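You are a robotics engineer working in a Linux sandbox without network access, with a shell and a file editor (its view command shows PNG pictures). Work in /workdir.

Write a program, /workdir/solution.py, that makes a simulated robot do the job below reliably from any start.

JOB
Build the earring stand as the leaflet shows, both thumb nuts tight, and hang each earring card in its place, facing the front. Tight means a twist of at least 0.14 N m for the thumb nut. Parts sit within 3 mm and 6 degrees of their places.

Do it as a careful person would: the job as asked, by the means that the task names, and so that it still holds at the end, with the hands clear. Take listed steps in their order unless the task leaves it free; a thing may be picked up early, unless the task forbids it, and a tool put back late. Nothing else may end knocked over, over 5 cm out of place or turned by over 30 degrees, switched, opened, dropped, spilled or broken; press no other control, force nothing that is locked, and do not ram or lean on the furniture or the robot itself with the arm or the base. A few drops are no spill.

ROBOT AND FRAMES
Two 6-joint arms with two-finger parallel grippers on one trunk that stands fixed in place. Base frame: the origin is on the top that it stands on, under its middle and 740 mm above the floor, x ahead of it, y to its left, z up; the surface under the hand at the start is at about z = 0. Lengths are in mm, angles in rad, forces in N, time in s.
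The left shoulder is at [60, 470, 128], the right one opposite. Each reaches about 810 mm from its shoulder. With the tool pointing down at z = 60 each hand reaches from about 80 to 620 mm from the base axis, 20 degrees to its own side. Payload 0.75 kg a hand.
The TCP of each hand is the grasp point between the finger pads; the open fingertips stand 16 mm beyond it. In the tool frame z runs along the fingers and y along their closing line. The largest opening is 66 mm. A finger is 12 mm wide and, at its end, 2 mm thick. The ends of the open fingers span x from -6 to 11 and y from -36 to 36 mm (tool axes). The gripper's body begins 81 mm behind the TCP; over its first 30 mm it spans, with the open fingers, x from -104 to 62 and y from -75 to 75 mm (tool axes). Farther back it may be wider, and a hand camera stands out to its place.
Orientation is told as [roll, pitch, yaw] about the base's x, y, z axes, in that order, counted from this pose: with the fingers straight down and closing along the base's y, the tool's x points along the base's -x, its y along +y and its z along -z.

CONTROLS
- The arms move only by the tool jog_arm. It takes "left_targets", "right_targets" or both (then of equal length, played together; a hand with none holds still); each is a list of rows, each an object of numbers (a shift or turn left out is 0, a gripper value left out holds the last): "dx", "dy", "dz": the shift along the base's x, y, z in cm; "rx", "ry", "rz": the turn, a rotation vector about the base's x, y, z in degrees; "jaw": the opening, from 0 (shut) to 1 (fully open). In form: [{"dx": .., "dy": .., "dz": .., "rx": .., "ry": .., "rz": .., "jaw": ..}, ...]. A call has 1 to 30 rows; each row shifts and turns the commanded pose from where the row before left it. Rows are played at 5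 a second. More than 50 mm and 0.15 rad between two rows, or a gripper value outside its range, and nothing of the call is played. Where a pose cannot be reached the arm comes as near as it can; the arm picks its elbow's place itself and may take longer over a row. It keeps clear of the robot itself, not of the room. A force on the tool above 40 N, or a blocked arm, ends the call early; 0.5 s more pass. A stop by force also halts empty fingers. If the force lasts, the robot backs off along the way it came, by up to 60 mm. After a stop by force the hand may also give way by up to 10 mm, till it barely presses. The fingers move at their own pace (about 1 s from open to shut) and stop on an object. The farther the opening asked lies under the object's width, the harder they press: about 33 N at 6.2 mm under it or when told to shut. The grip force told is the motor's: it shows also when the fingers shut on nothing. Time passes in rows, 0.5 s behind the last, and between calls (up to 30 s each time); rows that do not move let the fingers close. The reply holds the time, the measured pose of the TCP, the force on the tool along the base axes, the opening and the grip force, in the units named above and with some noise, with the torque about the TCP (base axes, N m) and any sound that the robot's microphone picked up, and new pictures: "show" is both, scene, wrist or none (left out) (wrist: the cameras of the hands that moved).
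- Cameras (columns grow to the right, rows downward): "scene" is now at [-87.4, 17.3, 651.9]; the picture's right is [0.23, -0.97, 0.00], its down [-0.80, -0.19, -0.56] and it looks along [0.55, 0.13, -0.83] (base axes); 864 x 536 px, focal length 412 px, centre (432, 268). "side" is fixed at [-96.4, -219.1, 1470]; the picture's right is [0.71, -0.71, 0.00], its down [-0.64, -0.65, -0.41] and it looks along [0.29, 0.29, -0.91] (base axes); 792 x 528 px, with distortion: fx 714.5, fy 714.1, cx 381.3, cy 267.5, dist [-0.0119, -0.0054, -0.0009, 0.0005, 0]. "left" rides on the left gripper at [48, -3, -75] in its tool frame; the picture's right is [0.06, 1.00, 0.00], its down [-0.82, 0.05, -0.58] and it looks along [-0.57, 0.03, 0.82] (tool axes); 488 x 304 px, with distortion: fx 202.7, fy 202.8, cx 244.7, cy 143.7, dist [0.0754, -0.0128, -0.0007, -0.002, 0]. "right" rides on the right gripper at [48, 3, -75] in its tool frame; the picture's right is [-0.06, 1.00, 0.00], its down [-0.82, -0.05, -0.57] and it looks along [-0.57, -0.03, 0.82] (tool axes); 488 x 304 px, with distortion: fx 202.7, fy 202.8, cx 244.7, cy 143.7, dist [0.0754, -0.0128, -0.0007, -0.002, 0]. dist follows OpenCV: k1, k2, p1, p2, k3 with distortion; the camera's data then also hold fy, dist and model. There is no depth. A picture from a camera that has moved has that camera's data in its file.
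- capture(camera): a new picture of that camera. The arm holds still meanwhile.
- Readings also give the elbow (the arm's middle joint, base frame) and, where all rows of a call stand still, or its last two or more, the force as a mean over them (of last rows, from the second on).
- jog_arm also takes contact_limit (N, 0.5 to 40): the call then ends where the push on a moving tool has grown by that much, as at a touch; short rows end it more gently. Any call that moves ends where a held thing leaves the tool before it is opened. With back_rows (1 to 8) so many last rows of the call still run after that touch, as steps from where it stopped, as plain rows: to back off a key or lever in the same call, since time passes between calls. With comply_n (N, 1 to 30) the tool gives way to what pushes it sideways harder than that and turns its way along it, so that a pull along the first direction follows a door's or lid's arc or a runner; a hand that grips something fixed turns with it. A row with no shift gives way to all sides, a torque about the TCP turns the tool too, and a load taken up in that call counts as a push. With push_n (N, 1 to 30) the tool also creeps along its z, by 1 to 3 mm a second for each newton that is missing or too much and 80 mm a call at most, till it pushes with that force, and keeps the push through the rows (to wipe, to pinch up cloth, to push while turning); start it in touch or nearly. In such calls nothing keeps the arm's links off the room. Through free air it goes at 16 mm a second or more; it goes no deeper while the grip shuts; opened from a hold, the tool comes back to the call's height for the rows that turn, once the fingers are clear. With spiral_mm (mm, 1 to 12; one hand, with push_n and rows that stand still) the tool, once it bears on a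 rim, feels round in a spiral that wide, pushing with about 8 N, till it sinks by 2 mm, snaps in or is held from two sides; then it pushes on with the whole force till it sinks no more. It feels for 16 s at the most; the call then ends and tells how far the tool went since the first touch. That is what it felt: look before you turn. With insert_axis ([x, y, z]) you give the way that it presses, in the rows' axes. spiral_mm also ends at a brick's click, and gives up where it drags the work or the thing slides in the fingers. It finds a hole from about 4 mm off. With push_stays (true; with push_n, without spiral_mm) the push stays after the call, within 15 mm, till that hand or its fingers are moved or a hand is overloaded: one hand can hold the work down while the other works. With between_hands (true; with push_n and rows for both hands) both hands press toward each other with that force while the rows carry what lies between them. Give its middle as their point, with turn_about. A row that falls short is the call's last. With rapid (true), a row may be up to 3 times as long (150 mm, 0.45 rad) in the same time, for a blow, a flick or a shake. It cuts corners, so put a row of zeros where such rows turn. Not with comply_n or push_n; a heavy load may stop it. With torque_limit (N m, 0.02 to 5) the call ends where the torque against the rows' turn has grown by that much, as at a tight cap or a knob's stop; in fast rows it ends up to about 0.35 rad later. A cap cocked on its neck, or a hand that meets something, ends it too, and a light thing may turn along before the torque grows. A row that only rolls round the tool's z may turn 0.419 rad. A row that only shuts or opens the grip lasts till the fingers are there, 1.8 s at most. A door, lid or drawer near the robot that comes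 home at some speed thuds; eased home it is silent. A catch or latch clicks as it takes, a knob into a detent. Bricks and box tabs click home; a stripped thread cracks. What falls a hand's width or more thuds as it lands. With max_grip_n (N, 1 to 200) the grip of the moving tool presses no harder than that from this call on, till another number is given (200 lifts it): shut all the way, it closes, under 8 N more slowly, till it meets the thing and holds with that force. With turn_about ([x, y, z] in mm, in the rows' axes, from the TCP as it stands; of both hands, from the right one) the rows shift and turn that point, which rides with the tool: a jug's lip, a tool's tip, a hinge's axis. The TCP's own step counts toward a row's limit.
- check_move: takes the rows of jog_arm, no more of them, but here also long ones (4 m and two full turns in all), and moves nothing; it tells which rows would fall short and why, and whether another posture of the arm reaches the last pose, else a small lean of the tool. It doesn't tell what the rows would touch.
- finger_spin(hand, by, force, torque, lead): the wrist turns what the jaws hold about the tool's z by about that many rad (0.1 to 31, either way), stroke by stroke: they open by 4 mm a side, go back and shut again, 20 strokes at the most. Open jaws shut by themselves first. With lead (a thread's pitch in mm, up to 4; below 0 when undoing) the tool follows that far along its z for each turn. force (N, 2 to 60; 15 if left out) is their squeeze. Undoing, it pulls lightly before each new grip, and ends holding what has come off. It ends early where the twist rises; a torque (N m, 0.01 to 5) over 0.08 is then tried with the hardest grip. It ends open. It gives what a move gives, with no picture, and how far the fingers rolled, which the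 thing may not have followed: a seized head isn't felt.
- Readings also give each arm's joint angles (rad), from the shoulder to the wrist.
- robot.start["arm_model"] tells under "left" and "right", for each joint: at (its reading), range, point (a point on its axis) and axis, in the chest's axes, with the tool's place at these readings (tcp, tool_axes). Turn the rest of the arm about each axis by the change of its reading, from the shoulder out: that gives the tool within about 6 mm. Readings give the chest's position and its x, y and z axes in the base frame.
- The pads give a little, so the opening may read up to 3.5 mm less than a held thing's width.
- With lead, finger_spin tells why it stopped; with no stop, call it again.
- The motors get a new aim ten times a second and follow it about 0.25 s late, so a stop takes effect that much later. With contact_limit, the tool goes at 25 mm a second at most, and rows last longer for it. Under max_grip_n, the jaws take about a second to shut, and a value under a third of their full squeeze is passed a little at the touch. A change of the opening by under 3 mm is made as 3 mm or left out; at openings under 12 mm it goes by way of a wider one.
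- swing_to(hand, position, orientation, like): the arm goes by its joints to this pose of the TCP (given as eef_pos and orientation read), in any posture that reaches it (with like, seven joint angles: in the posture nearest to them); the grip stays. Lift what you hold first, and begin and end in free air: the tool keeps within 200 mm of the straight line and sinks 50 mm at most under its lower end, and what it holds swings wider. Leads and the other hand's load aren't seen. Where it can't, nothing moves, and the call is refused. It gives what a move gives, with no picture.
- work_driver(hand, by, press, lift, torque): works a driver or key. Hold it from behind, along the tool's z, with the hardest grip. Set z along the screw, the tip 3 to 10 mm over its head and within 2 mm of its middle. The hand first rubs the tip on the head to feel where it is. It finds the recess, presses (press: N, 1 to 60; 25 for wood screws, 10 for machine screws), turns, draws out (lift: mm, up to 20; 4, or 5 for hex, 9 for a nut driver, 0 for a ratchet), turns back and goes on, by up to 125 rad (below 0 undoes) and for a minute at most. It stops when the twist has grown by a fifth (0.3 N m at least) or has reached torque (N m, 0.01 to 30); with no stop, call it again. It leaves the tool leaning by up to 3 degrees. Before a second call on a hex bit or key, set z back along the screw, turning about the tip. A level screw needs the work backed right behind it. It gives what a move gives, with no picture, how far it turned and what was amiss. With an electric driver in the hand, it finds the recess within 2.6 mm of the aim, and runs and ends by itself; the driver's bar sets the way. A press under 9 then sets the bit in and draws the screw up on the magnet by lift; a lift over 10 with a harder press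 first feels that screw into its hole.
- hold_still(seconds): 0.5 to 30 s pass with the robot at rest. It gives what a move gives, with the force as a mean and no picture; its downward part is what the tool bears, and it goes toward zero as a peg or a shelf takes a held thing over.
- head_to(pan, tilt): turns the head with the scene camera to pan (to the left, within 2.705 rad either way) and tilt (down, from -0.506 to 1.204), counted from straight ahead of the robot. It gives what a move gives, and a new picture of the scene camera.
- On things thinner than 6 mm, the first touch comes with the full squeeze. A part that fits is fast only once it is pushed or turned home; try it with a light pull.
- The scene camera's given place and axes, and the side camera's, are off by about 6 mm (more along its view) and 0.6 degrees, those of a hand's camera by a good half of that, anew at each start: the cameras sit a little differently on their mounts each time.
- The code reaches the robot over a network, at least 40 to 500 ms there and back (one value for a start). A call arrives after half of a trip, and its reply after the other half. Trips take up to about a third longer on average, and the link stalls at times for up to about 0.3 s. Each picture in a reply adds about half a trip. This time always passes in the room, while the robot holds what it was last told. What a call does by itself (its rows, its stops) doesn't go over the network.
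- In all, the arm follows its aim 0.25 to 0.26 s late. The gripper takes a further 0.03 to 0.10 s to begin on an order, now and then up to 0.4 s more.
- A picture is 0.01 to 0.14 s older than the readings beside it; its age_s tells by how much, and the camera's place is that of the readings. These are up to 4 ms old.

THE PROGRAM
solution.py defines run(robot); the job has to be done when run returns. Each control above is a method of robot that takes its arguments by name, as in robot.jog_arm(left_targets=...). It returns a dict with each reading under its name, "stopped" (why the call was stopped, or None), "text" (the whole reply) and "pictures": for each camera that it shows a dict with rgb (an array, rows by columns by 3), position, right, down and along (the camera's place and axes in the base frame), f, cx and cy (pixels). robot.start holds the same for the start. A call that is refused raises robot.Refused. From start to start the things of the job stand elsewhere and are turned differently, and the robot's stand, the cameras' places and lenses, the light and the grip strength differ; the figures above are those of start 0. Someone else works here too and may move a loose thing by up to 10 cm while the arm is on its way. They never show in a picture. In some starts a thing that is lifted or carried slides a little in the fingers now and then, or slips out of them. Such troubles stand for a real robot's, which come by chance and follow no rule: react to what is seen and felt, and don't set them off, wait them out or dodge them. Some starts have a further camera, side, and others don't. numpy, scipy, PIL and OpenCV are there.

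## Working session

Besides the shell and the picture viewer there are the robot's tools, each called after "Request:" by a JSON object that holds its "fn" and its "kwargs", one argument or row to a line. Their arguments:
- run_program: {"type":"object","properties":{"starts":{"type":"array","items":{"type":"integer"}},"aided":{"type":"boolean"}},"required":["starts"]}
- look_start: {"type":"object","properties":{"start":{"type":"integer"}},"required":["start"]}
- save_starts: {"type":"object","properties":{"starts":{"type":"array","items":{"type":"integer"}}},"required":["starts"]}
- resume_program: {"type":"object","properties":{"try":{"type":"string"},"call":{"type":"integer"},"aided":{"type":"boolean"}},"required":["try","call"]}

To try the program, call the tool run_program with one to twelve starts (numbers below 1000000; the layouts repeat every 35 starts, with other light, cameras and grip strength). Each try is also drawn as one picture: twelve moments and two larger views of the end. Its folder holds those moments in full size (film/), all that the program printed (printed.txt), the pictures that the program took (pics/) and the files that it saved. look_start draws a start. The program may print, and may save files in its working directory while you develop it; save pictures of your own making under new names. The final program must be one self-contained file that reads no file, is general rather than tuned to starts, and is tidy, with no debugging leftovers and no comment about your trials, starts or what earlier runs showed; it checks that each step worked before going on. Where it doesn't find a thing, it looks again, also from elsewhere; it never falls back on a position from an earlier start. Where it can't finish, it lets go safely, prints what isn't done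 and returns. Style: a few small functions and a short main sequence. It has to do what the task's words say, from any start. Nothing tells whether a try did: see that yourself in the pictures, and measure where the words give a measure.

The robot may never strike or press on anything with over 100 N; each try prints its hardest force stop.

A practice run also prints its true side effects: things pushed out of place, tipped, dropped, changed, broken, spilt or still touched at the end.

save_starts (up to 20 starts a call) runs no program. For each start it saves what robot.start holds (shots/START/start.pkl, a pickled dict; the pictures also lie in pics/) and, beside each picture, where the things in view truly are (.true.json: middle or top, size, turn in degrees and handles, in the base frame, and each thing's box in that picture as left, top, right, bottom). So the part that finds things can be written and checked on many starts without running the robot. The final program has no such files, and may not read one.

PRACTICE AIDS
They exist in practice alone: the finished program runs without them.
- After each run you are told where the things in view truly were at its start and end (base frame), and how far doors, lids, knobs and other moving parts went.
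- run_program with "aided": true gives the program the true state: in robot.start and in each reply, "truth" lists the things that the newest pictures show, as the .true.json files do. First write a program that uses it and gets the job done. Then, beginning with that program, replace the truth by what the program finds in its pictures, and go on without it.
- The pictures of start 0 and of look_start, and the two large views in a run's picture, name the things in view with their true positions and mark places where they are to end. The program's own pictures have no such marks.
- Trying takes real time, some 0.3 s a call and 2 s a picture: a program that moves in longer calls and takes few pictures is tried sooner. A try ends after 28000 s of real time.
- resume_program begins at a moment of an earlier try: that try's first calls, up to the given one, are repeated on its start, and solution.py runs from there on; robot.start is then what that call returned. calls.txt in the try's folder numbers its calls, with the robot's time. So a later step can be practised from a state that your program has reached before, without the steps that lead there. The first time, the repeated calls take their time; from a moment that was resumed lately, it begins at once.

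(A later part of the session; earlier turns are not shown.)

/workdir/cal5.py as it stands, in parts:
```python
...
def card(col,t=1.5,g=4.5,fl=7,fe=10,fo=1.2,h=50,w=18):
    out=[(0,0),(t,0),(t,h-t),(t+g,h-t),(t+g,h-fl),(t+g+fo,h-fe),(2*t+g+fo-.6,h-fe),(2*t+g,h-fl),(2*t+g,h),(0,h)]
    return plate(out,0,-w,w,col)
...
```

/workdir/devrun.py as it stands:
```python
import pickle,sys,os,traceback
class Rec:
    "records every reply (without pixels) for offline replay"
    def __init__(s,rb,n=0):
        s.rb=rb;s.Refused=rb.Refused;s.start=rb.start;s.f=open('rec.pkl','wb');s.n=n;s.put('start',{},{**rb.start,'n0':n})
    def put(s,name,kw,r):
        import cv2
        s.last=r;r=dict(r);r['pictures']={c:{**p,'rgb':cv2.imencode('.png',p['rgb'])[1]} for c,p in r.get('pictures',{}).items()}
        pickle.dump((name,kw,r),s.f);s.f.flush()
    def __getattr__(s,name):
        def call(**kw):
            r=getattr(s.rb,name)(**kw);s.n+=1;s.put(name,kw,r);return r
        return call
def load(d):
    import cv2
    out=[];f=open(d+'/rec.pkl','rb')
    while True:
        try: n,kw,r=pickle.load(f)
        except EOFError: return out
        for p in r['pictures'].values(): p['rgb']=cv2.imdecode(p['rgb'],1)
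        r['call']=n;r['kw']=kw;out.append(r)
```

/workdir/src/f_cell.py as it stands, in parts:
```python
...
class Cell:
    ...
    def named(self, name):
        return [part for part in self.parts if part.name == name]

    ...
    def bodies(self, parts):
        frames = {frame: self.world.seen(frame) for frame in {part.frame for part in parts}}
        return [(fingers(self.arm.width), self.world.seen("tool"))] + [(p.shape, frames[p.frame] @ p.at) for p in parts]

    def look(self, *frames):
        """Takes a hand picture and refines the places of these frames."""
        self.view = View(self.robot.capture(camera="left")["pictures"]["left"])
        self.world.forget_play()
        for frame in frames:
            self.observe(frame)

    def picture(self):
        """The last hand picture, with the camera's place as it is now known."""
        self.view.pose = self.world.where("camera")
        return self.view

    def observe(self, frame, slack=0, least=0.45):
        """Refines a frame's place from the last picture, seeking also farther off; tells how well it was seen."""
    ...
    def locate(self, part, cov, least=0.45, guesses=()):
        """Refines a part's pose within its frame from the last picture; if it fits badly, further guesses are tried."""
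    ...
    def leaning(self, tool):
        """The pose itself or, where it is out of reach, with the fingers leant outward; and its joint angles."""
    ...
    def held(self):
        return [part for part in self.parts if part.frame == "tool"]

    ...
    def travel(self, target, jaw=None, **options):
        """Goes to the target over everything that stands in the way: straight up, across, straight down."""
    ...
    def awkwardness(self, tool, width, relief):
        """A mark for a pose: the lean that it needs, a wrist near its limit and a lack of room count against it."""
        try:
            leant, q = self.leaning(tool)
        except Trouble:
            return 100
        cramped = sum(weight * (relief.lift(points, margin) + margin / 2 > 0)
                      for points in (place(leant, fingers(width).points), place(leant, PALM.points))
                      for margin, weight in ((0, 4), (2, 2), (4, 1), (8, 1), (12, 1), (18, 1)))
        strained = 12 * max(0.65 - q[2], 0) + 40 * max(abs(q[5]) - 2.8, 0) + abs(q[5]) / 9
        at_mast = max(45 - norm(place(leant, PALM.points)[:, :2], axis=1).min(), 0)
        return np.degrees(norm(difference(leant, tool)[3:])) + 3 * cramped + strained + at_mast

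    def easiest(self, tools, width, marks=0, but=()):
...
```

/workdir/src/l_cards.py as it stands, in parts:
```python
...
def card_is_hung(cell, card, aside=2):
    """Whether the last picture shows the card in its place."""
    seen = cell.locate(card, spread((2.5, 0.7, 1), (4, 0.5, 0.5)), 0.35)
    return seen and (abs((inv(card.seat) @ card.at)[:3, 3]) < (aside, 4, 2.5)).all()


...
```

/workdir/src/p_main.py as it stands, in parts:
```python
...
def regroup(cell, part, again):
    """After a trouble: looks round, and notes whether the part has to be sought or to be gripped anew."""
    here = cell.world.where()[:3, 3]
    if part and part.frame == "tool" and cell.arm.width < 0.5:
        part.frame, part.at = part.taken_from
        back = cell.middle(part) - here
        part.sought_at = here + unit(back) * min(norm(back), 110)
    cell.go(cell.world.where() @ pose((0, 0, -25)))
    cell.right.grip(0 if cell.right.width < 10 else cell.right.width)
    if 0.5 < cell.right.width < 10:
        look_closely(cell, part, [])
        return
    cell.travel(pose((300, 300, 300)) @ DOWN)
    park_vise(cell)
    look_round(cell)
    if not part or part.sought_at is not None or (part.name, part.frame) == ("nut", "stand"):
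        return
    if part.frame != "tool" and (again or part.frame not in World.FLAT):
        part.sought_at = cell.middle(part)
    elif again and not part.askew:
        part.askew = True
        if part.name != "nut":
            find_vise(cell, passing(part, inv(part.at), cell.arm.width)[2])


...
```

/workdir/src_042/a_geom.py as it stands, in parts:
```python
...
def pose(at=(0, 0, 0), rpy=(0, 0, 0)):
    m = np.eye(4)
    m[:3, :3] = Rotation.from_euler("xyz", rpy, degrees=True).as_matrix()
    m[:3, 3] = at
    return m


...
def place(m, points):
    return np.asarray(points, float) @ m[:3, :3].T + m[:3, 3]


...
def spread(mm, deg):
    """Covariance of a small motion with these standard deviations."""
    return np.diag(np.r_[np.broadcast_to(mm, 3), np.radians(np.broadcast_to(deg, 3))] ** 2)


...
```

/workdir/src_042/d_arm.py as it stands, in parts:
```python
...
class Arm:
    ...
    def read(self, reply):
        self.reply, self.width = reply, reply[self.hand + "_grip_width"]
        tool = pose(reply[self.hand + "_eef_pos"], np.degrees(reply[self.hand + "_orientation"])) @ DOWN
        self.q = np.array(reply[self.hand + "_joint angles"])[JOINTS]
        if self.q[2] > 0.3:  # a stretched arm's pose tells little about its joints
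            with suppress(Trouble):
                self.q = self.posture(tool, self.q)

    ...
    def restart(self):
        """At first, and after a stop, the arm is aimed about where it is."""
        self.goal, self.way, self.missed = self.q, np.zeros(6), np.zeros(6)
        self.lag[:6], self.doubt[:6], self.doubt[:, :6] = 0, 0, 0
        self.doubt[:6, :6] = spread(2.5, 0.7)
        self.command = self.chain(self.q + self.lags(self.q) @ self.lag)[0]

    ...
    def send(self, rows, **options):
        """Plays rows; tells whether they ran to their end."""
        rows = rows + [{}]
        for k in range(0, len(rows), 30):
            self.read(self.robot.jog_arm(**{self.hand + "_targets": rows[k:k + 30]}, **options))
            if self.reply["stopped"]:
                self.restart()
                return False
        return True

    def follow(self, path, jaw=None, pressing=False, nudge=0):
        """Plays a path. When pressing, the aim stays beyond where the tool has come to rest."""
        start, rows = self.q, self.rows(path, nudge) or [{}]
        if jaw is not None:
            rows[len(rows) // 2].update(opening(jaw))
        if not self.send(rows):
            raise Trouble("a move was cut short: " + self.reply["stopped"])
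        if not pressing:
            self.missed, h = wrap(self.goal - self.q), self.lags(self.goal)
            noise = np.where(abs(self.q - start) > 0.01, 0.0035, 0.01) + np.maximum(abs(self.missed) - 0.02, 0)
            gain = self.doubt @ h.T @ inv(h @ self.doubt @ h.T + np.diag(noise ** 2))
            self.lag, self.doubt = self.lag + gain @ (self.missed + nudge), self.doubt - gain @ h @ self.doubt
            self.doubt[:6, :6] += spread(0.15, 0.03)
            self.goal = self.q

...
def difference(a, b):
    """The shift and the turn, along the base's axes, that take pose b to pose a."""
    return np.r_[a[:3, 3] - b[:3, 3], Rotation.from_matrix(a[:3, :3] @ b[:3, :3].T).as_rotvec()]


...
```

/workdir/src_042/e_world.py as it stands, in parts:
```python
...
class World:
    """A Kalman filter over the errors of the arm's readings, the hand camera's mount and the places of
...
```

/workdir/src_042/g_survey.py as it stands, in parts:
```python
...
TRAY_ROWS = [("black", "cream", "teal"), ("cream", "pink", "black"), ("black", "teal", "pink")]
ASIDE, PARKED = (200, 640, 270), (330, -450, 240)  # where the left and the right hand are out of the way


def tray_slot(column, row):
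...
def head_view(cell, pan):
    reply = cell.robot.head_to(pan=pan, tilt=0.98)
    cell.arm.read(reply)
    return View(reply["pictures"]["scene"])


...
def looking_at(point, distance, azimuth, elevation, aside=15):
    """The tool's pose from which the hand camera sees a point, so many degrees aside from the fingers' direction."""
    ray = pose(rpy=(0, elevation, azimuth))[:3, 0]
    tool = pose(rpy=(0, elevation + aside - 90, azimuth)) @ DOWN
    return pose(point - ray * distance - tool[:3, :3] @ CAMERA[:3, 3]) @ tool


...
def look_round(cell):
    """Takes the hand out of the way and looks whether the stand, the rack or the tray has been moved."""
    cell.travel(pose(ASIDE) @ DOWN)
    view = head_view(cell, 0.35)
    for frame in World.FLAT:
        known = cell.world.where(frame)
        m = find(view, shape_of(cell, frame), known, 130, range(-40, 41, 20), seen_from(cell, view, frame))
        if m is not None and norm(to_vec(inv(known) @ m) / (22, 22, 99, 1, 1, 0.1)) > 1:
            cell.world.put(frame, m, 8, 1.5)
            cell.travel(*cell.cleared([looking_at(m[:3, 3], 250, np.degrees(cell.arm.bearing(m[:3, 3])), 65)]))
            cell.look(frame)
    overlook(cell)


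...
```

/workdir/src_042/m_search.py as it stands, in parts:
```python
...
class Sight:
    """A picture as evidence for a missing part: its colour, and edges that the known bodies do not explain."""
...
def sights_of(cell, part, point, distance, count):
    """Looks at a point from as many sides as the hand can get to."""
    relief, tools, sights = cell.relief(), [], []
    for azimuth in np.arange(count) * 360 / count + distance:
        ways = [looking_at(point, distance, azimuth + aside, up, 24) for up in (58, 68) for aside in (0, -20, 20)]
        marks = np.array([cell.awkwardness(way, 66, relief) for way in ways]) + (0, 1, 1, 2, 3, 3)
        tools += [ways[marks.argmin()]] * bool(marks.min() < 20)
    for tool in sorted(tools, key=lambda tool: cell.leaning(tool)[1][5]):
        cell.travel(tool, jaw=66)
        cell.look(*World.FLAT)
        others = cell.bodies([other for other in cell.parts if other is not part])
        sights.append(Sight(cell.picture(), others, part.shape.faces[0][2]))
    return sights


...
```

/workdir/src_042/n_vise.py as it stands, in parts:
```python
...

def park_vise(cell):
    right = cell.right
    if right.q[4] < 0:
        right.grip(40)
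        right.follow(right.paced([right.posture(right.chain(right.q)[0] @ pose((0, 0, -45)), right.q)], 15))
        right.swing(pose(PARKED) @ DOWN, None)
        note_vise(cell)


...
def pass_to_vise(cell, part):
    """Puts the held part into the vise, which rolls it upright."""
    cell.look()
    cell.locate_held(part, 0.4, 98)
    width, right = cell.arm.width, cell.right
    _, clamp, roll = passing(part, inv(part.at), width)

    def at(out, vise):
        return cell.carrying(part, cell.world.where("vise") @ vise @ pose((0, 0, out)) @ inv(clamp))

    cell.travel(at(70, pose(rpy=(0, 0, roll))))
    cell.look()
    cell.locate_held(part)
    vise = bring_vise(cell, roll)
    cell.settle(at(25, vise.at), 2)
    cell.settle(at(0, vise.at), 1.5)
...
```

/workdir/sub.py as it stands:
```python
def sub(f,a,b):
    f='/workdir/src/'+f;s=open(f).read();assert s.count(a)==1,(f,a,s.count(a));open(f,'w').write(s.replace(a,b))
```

```bash
cd /workdir; python3 - <<'E'
from sub import sub
sub('f_cell.py','''        at_mast = max(45 - norm(place(leant, PALM.points)[:, :2], axis=1).min(), 0)
        return np.degrees(norm(difference(leant, tool)[3:])) + 3 * cramped + strained + at_mast
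''','''        at_body = sum(max(room - norm(place(leant, PALM.points)[:, :2] - post, axis=1).min(), 0)
                      for post, room in (((0, 0), 45), (self.arm.shoulder[:2], 88)))
        return np.degrees(norm(difference(leant, tool)[3:])) + 3 * cramped + strained + at_body
''')
sub('d_arm.py','''            if self.reply["stopped"]:
                self.restart()''','''            if self.reply["stopped"] or "out of reach" in self.reply["text"]:
                self.restart()''')
sub('d_arm.py','''"a move was cut short: " + self.reply["stopped"])''','''"a move was cut short: " + (self.reply["stopped"] or "out of reach"))''')
sub('m_search.py','''    """Looks at a point from as many sides as the hand can get to."""
    relief, tools, sights = cell.relief(), [], []
    for azimuth in np.arange(count) * 360 / count + distance:
        ways = [looking_at(point, distance, azimuth + aside, up, 24) for up in (58, 68) for aside in (0, -20, 20)]
        marks = np.array([cell.awkwardness(way, 66, relief) for way in ways]) + (0, 1, 1, 2, 3, 3)
        tools += [ways[marks.argmin()]] * bool(marks.min() < 20)
    for tool in sorted(tools, key=lambda tool: cell.leaning(tool)[1][5]):
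        cell.travel(tool, jaw=66)
        cell.look(*World.FLAT)
        others = cell.bodies([other for other in cell.parts if other is not part])
        sights.append(Sight(cell.picture(), others, part.shape.faces[0][2]))
    return sights
''','''    """Looks at a point from as many sides as the hand can get to, from farther off where it lacks room."""
    relief, tools, sights = cell.relief(), [], []
    for azimuth in np.arange(count) * 360 / count + distance:
        for farther in (0, 50, 100):
            ways = [looking_at(point, distance + farther, azimuth + aside, up, 24)
                    for up in (58, 68) for aside in (0, -20, 20)]
            marks = np.array([cell.awkwardness(way, 66, relief) for way in ways]) + (0, 1, 1, 2, 3, 3)
            if marks.min() < 20:
                tools.append(ways[marks.argmin()])
                break
    for tool in sorted(tools, key=lambda tool: cell.leaning(tool)[1][5]):
        with suppress(Trouble):
            cell.travel(tool, jaw=66)
        cell.look(*World.FLAT)
        others = cell.bodies([other for other in cell.parts if other is not part])
        sights.append(Sight(cell.picture(), others, part.shape.faces[0][2]))
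    return sights
''')
E
sed -n "/STEP 2 /,/STEP 3 /p" runs/045_start4/log.txt | grep -v " rows \|send\|grip" | cut -c1-140 | head -24; sed -n "/STEP 22/,/STEP 23/p" runs/045_start1/log.txt | grep -v " rows \|send\|grip" | cut -c1-140 | head -24
```

```text
47 STEP 2 fit_nut
49   observe tool 0.98 [-0.  0.  0.] [ 0. -0.  0.]
49   observe stand 0.72 [ 1.2 -0.1  0.4] [ 0.3 -0.1 -0.4]
49   observe tray 0.82 [-1.9 -0.5 -0.1] [-0.   0.   0.1]
49   locate nut table False 0.00/2 [0. 0. 0. 0. 0. 0.]
49   locate nut table False 0.01/13 [0. 0. 0. 0. 0. 0.]
49 Trouble: a nut is not where it was
56   observe tool 0.92 [-0.  0.  0.] [ 0. -0.  0.]
56   observe stand 0.78 [-0.3  1.3 -0.5] [-0.1 -0.1  0.1]
56   observe rack 0.83 [ 0.6 -0.1  0. ] [-0.  -0.1 -0.2]
56   observe tray 0.84 [ 3.  -0.8  0. ] [ 0.  -0.   0.1]
58   observe tool 0.84 [-0.  0. -0.] [-0. -0. -0.]
58   observe stand 0.70 [-0.7  0.3  0.3] [-0.2 -0.2  0. ]
58   observe rack 0.77 [-0.   0.1 -0. ] [ 0. -0.  0.]
58   observe tray 0.00 [ 0. -0. -0.] [ 0. -0.  0.]
60   observe tool 0.97 [-0. -0. -0.] [ 0.  0. -0.]
60   observe stand 0.70 [ 0.9 -0.1 -0.3] [-0.1  0.1  0.1]
60   observe rack 0.00 [ 0. -0.  0.] [ 0. -0.  0.]
60   observe tray 0.75 [0.  0.1 0. ] [0. 0. 0.]
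62   observe stand 0.78 [-0.4 -0.1 -0.6] [-0.2 -0.  -0.2]
62   observe rack 0.90 [ 0.  0. -0.] [ 0. -0.  0.]
62   observe tray 0.65 [-0.2  0.1  0.2] [ 0. -0. -0.]
64   observe stand 0.75 [ 0.4 -0.3  0.6] [ 0.1  0.1 -0.2]
64   observe rack 0.00 [-0. -0.  0.] [ 0.  0. -0.]
598 STEP 22 fit_card
601   observe tray 0.76 [-1.  -0.8 -0.3] [-0.2  0.2  0.4]
601   locate pink tray True 0.62/57 [-0.5 -0.2 -0.   0.2 -0.   0.1]
613   observe stand 0.69 [ 0.   0.3 -0.1] [0.1 0.2 0.1]
613   locate pink tool True 0.50/42 [-0.5  0.2 -1.   0.1 -0.5 -0. ]
620   observe stand 0.58 [-0.2  0.1  0.4] [-0.   0.1  0.1]
620   locate pink stand False 0.28/54 [0. 0. 0. 0. 0. 0.]
622   observe stand 0.57 [ 0.2  0.1 -0.1] [ 0.  -0.   0.1]
622   locate pink stand False 0.21/47 [0. 0. 0. 0. 0. 0.]
622 Trouble: the pink card is not where it was
629   observe tool 0.72 [-0. -0.  0.] [0. 0. 0.]
629   observe stand 0.53 [-1.   1.8  0.2] [-0.   0.  -0.3]
629   observe rack 0.81 [-0.4 -1.1 -0. ] [-0.  -0.  -0.1]
629   observe tray 0.00 [-0. -0.  0.] [0. 0. 0.]
631   observe tool 0.71 [ 0. -0.  0.] [-0.  0.  0.]
631   observe stand 0.63 [-0.5 -0.4  0.3] [0. 0. 0.]
631   observe rack 0.61 [-0.2  0.6 -0. ] [ 0.  -0.   0.1]
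631   observe tray 0.00 [-0. -0. -0.] [ 0. -0.  0.]
633   observe tool 0.73 [ 0. -0.  0.] [-0.  0. -0.]
633   observe stand 0.60 [0.  0.  0.2] [-0.   0.1  0. ]
633   observe rack 0.00 [0. 0. 0.] [ 0. -0.  0.]
633   observe tray 0.88 [-0.1  0.8 -0. ] [0. 0. 0.]
635   observe stand 0.57 [0.4 0.7 0.3] [-0.7 -0.  -0.2]
635   locate pink stand True 0.25/89 [-0.9 -1.1  0.4  3.8 -0.   0. ]
```

```bash
cd /workdir; python3 ov.py 045:1 620 622 635 c=3 s=2 crop=130,110,360,304; cp v/a.png v/b.png; python3 ov.py 045:4 49 c=1 s=1; python3 - <<'E'
import cv2,numpy as np
a,b=cv2.imread('/workdir/v/a.png'),cv2.imread('/workdir/v/b.png');o=np.zeros((a.shape[0]+b.shape[0],b.shape[1],3),np.uint8);o[:b.shape[0]]=b;o[b.shape[0]:,:a.shape[1]]=a;cv2.imwrite('/workdir/v/a.png',o)
E
sed -n "/STEP 2 /,/STEP 3 /p" runs/045_start4/log.txt | grep "NEAR" | cut -c1-200; python3 - <<'E'
from dev import *
c=pickle.load(open('runs/045_start4/cp_2.pkl','rb'))[1];print([p.at[:3,3].round() for p in c.named('nut')])
E
```

```text
83 NEAR nut 5 [1.23, 0.85, 0.77, 1.21, 1.22, 1.23, 1.22, 1.23, 1.23, 1.24, 1.2, 1.21, 1.21, 1.22] [251. 139.   6.] tilt 1 TRUE None
[array([305.,  87.,   0.]), array([208.,  83.,   0.])]
```

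View /workdir/v/a.png

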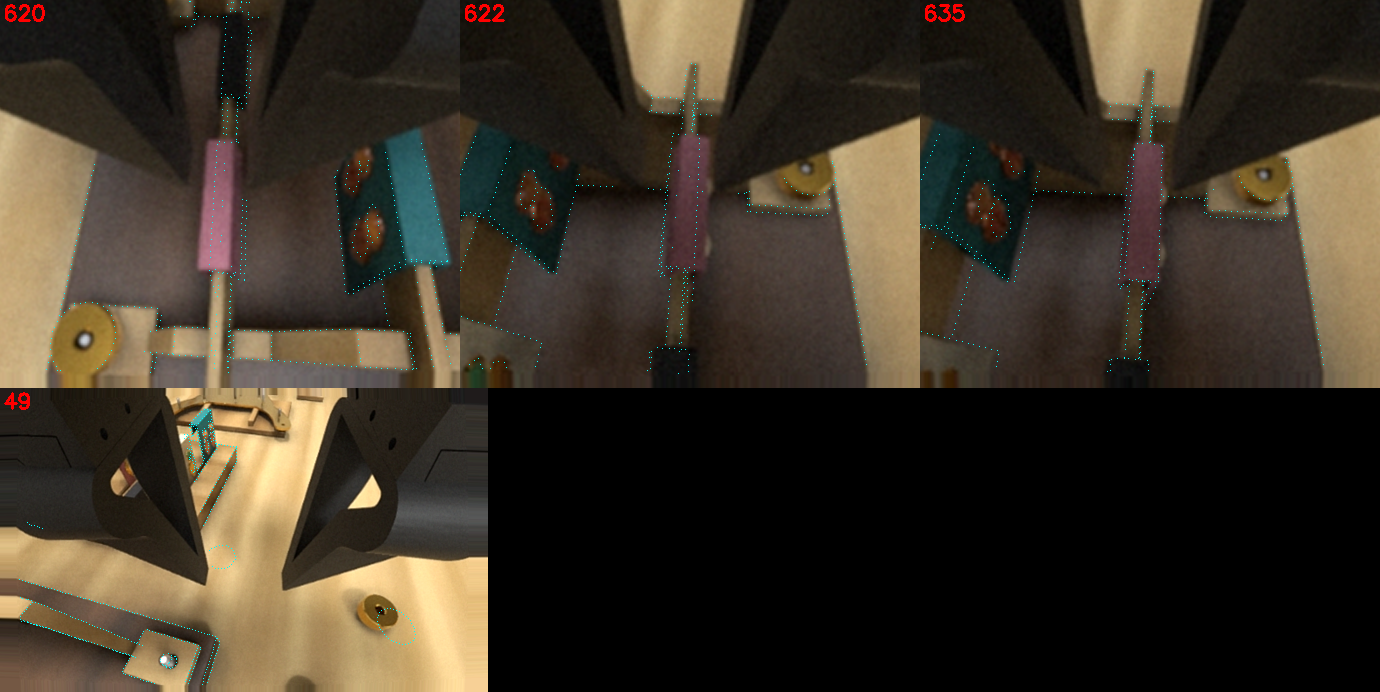

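```bash
cd /workdir; python3 - <<'E'
from sub import sub
sub('l_cards.py','''    """Whether the last picture shows the card in its place."""
    seen = cell.locate(card, spread((2.5, 0.7, 1), (4, 0.5, 0.5)), 0.35)
''','''    """Whether the last picture shows the card in its place, be the rail upright or tipped forward."""
    tipped = card.seat @ pose((0, -2.4, 0), (7, 0, 0))
    seen = cell.locate(card, spread((2.5, 0.7, 1), (4, 0.5, 0.5)), 0.35, [card.seat, tipped])
''')
sub('g_survey.py','''    cell.travel(pose(ASIDE) @ DOWN)
    view = head_view(cell, 0.35)
    for frame in World.FLAT:''','''    cell.travel(pose((260, 480, 320) if cell.held() else ASIDE) @ DOWN)
    view = head_view(cell, 0.35)
    for frame in World.FLAT:''')
sub('p_main.py','''    cell.travel(pose((300, 300, 300)) @ DOWN)
    park_vise(cell)
    look_round(cell)
''','''    cell.look()
    if not cell.held() or vise_is_out(cell) or cell.observe("stand", 1.5) < 0.45:
        cell.travel(pose(MIDAIR) @ DOWN)
        park_vise(cell)
        look_round(cell)
''')
sub('n_vise.py','''def park_vise(cell):
    right = cell.right
    if right.q[4] < 0:''','''def vise_is_out(cell):
    return cell.right.q[4] < 0


def park_vise(cell):
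    right = cell.right
    if vise_is_out(cell):''')
import re
s=open('src/n_vise.py').read().replace('pose((300, 300, 300))','pose(MIDAIR)');open('src/n_vise.py','w').write(s)
sub('g_survey.py','''are out of the way
''','''are out of the way
MIDAIR = (300, 300, 300)  # where the left hand waits while the right one moves
''')
E
grep -n "best = fit if" -B4 -A4 src/f_cell.py | cut -c1-140; ./sol.sh ""; python3 build.py >/dev/null; python3 names.py; ./sol.sh ""
```

```text
133-        frame, others = self.world.seen(part.frame), self.bodies([p for p in self.parts if p is not part])
134-        best = Fit(self.picture(), part.shape, frame @ part.at, cov, others)
135-        for guess in guesses if best.share < 0.55 else ():
136-            fit = Fit(self.view, part.shape, frame @ guess, cov, others)
137:            best = fit if fit.share > max(best.share + 0.04, 0.48) else best
138-        if best.share >= least:
139-            part.at = inv(frame) @ best.pose
140-        return best.share >= least
141-
undefined set()
unused ['__add__']
2107 lines; long: 7
```

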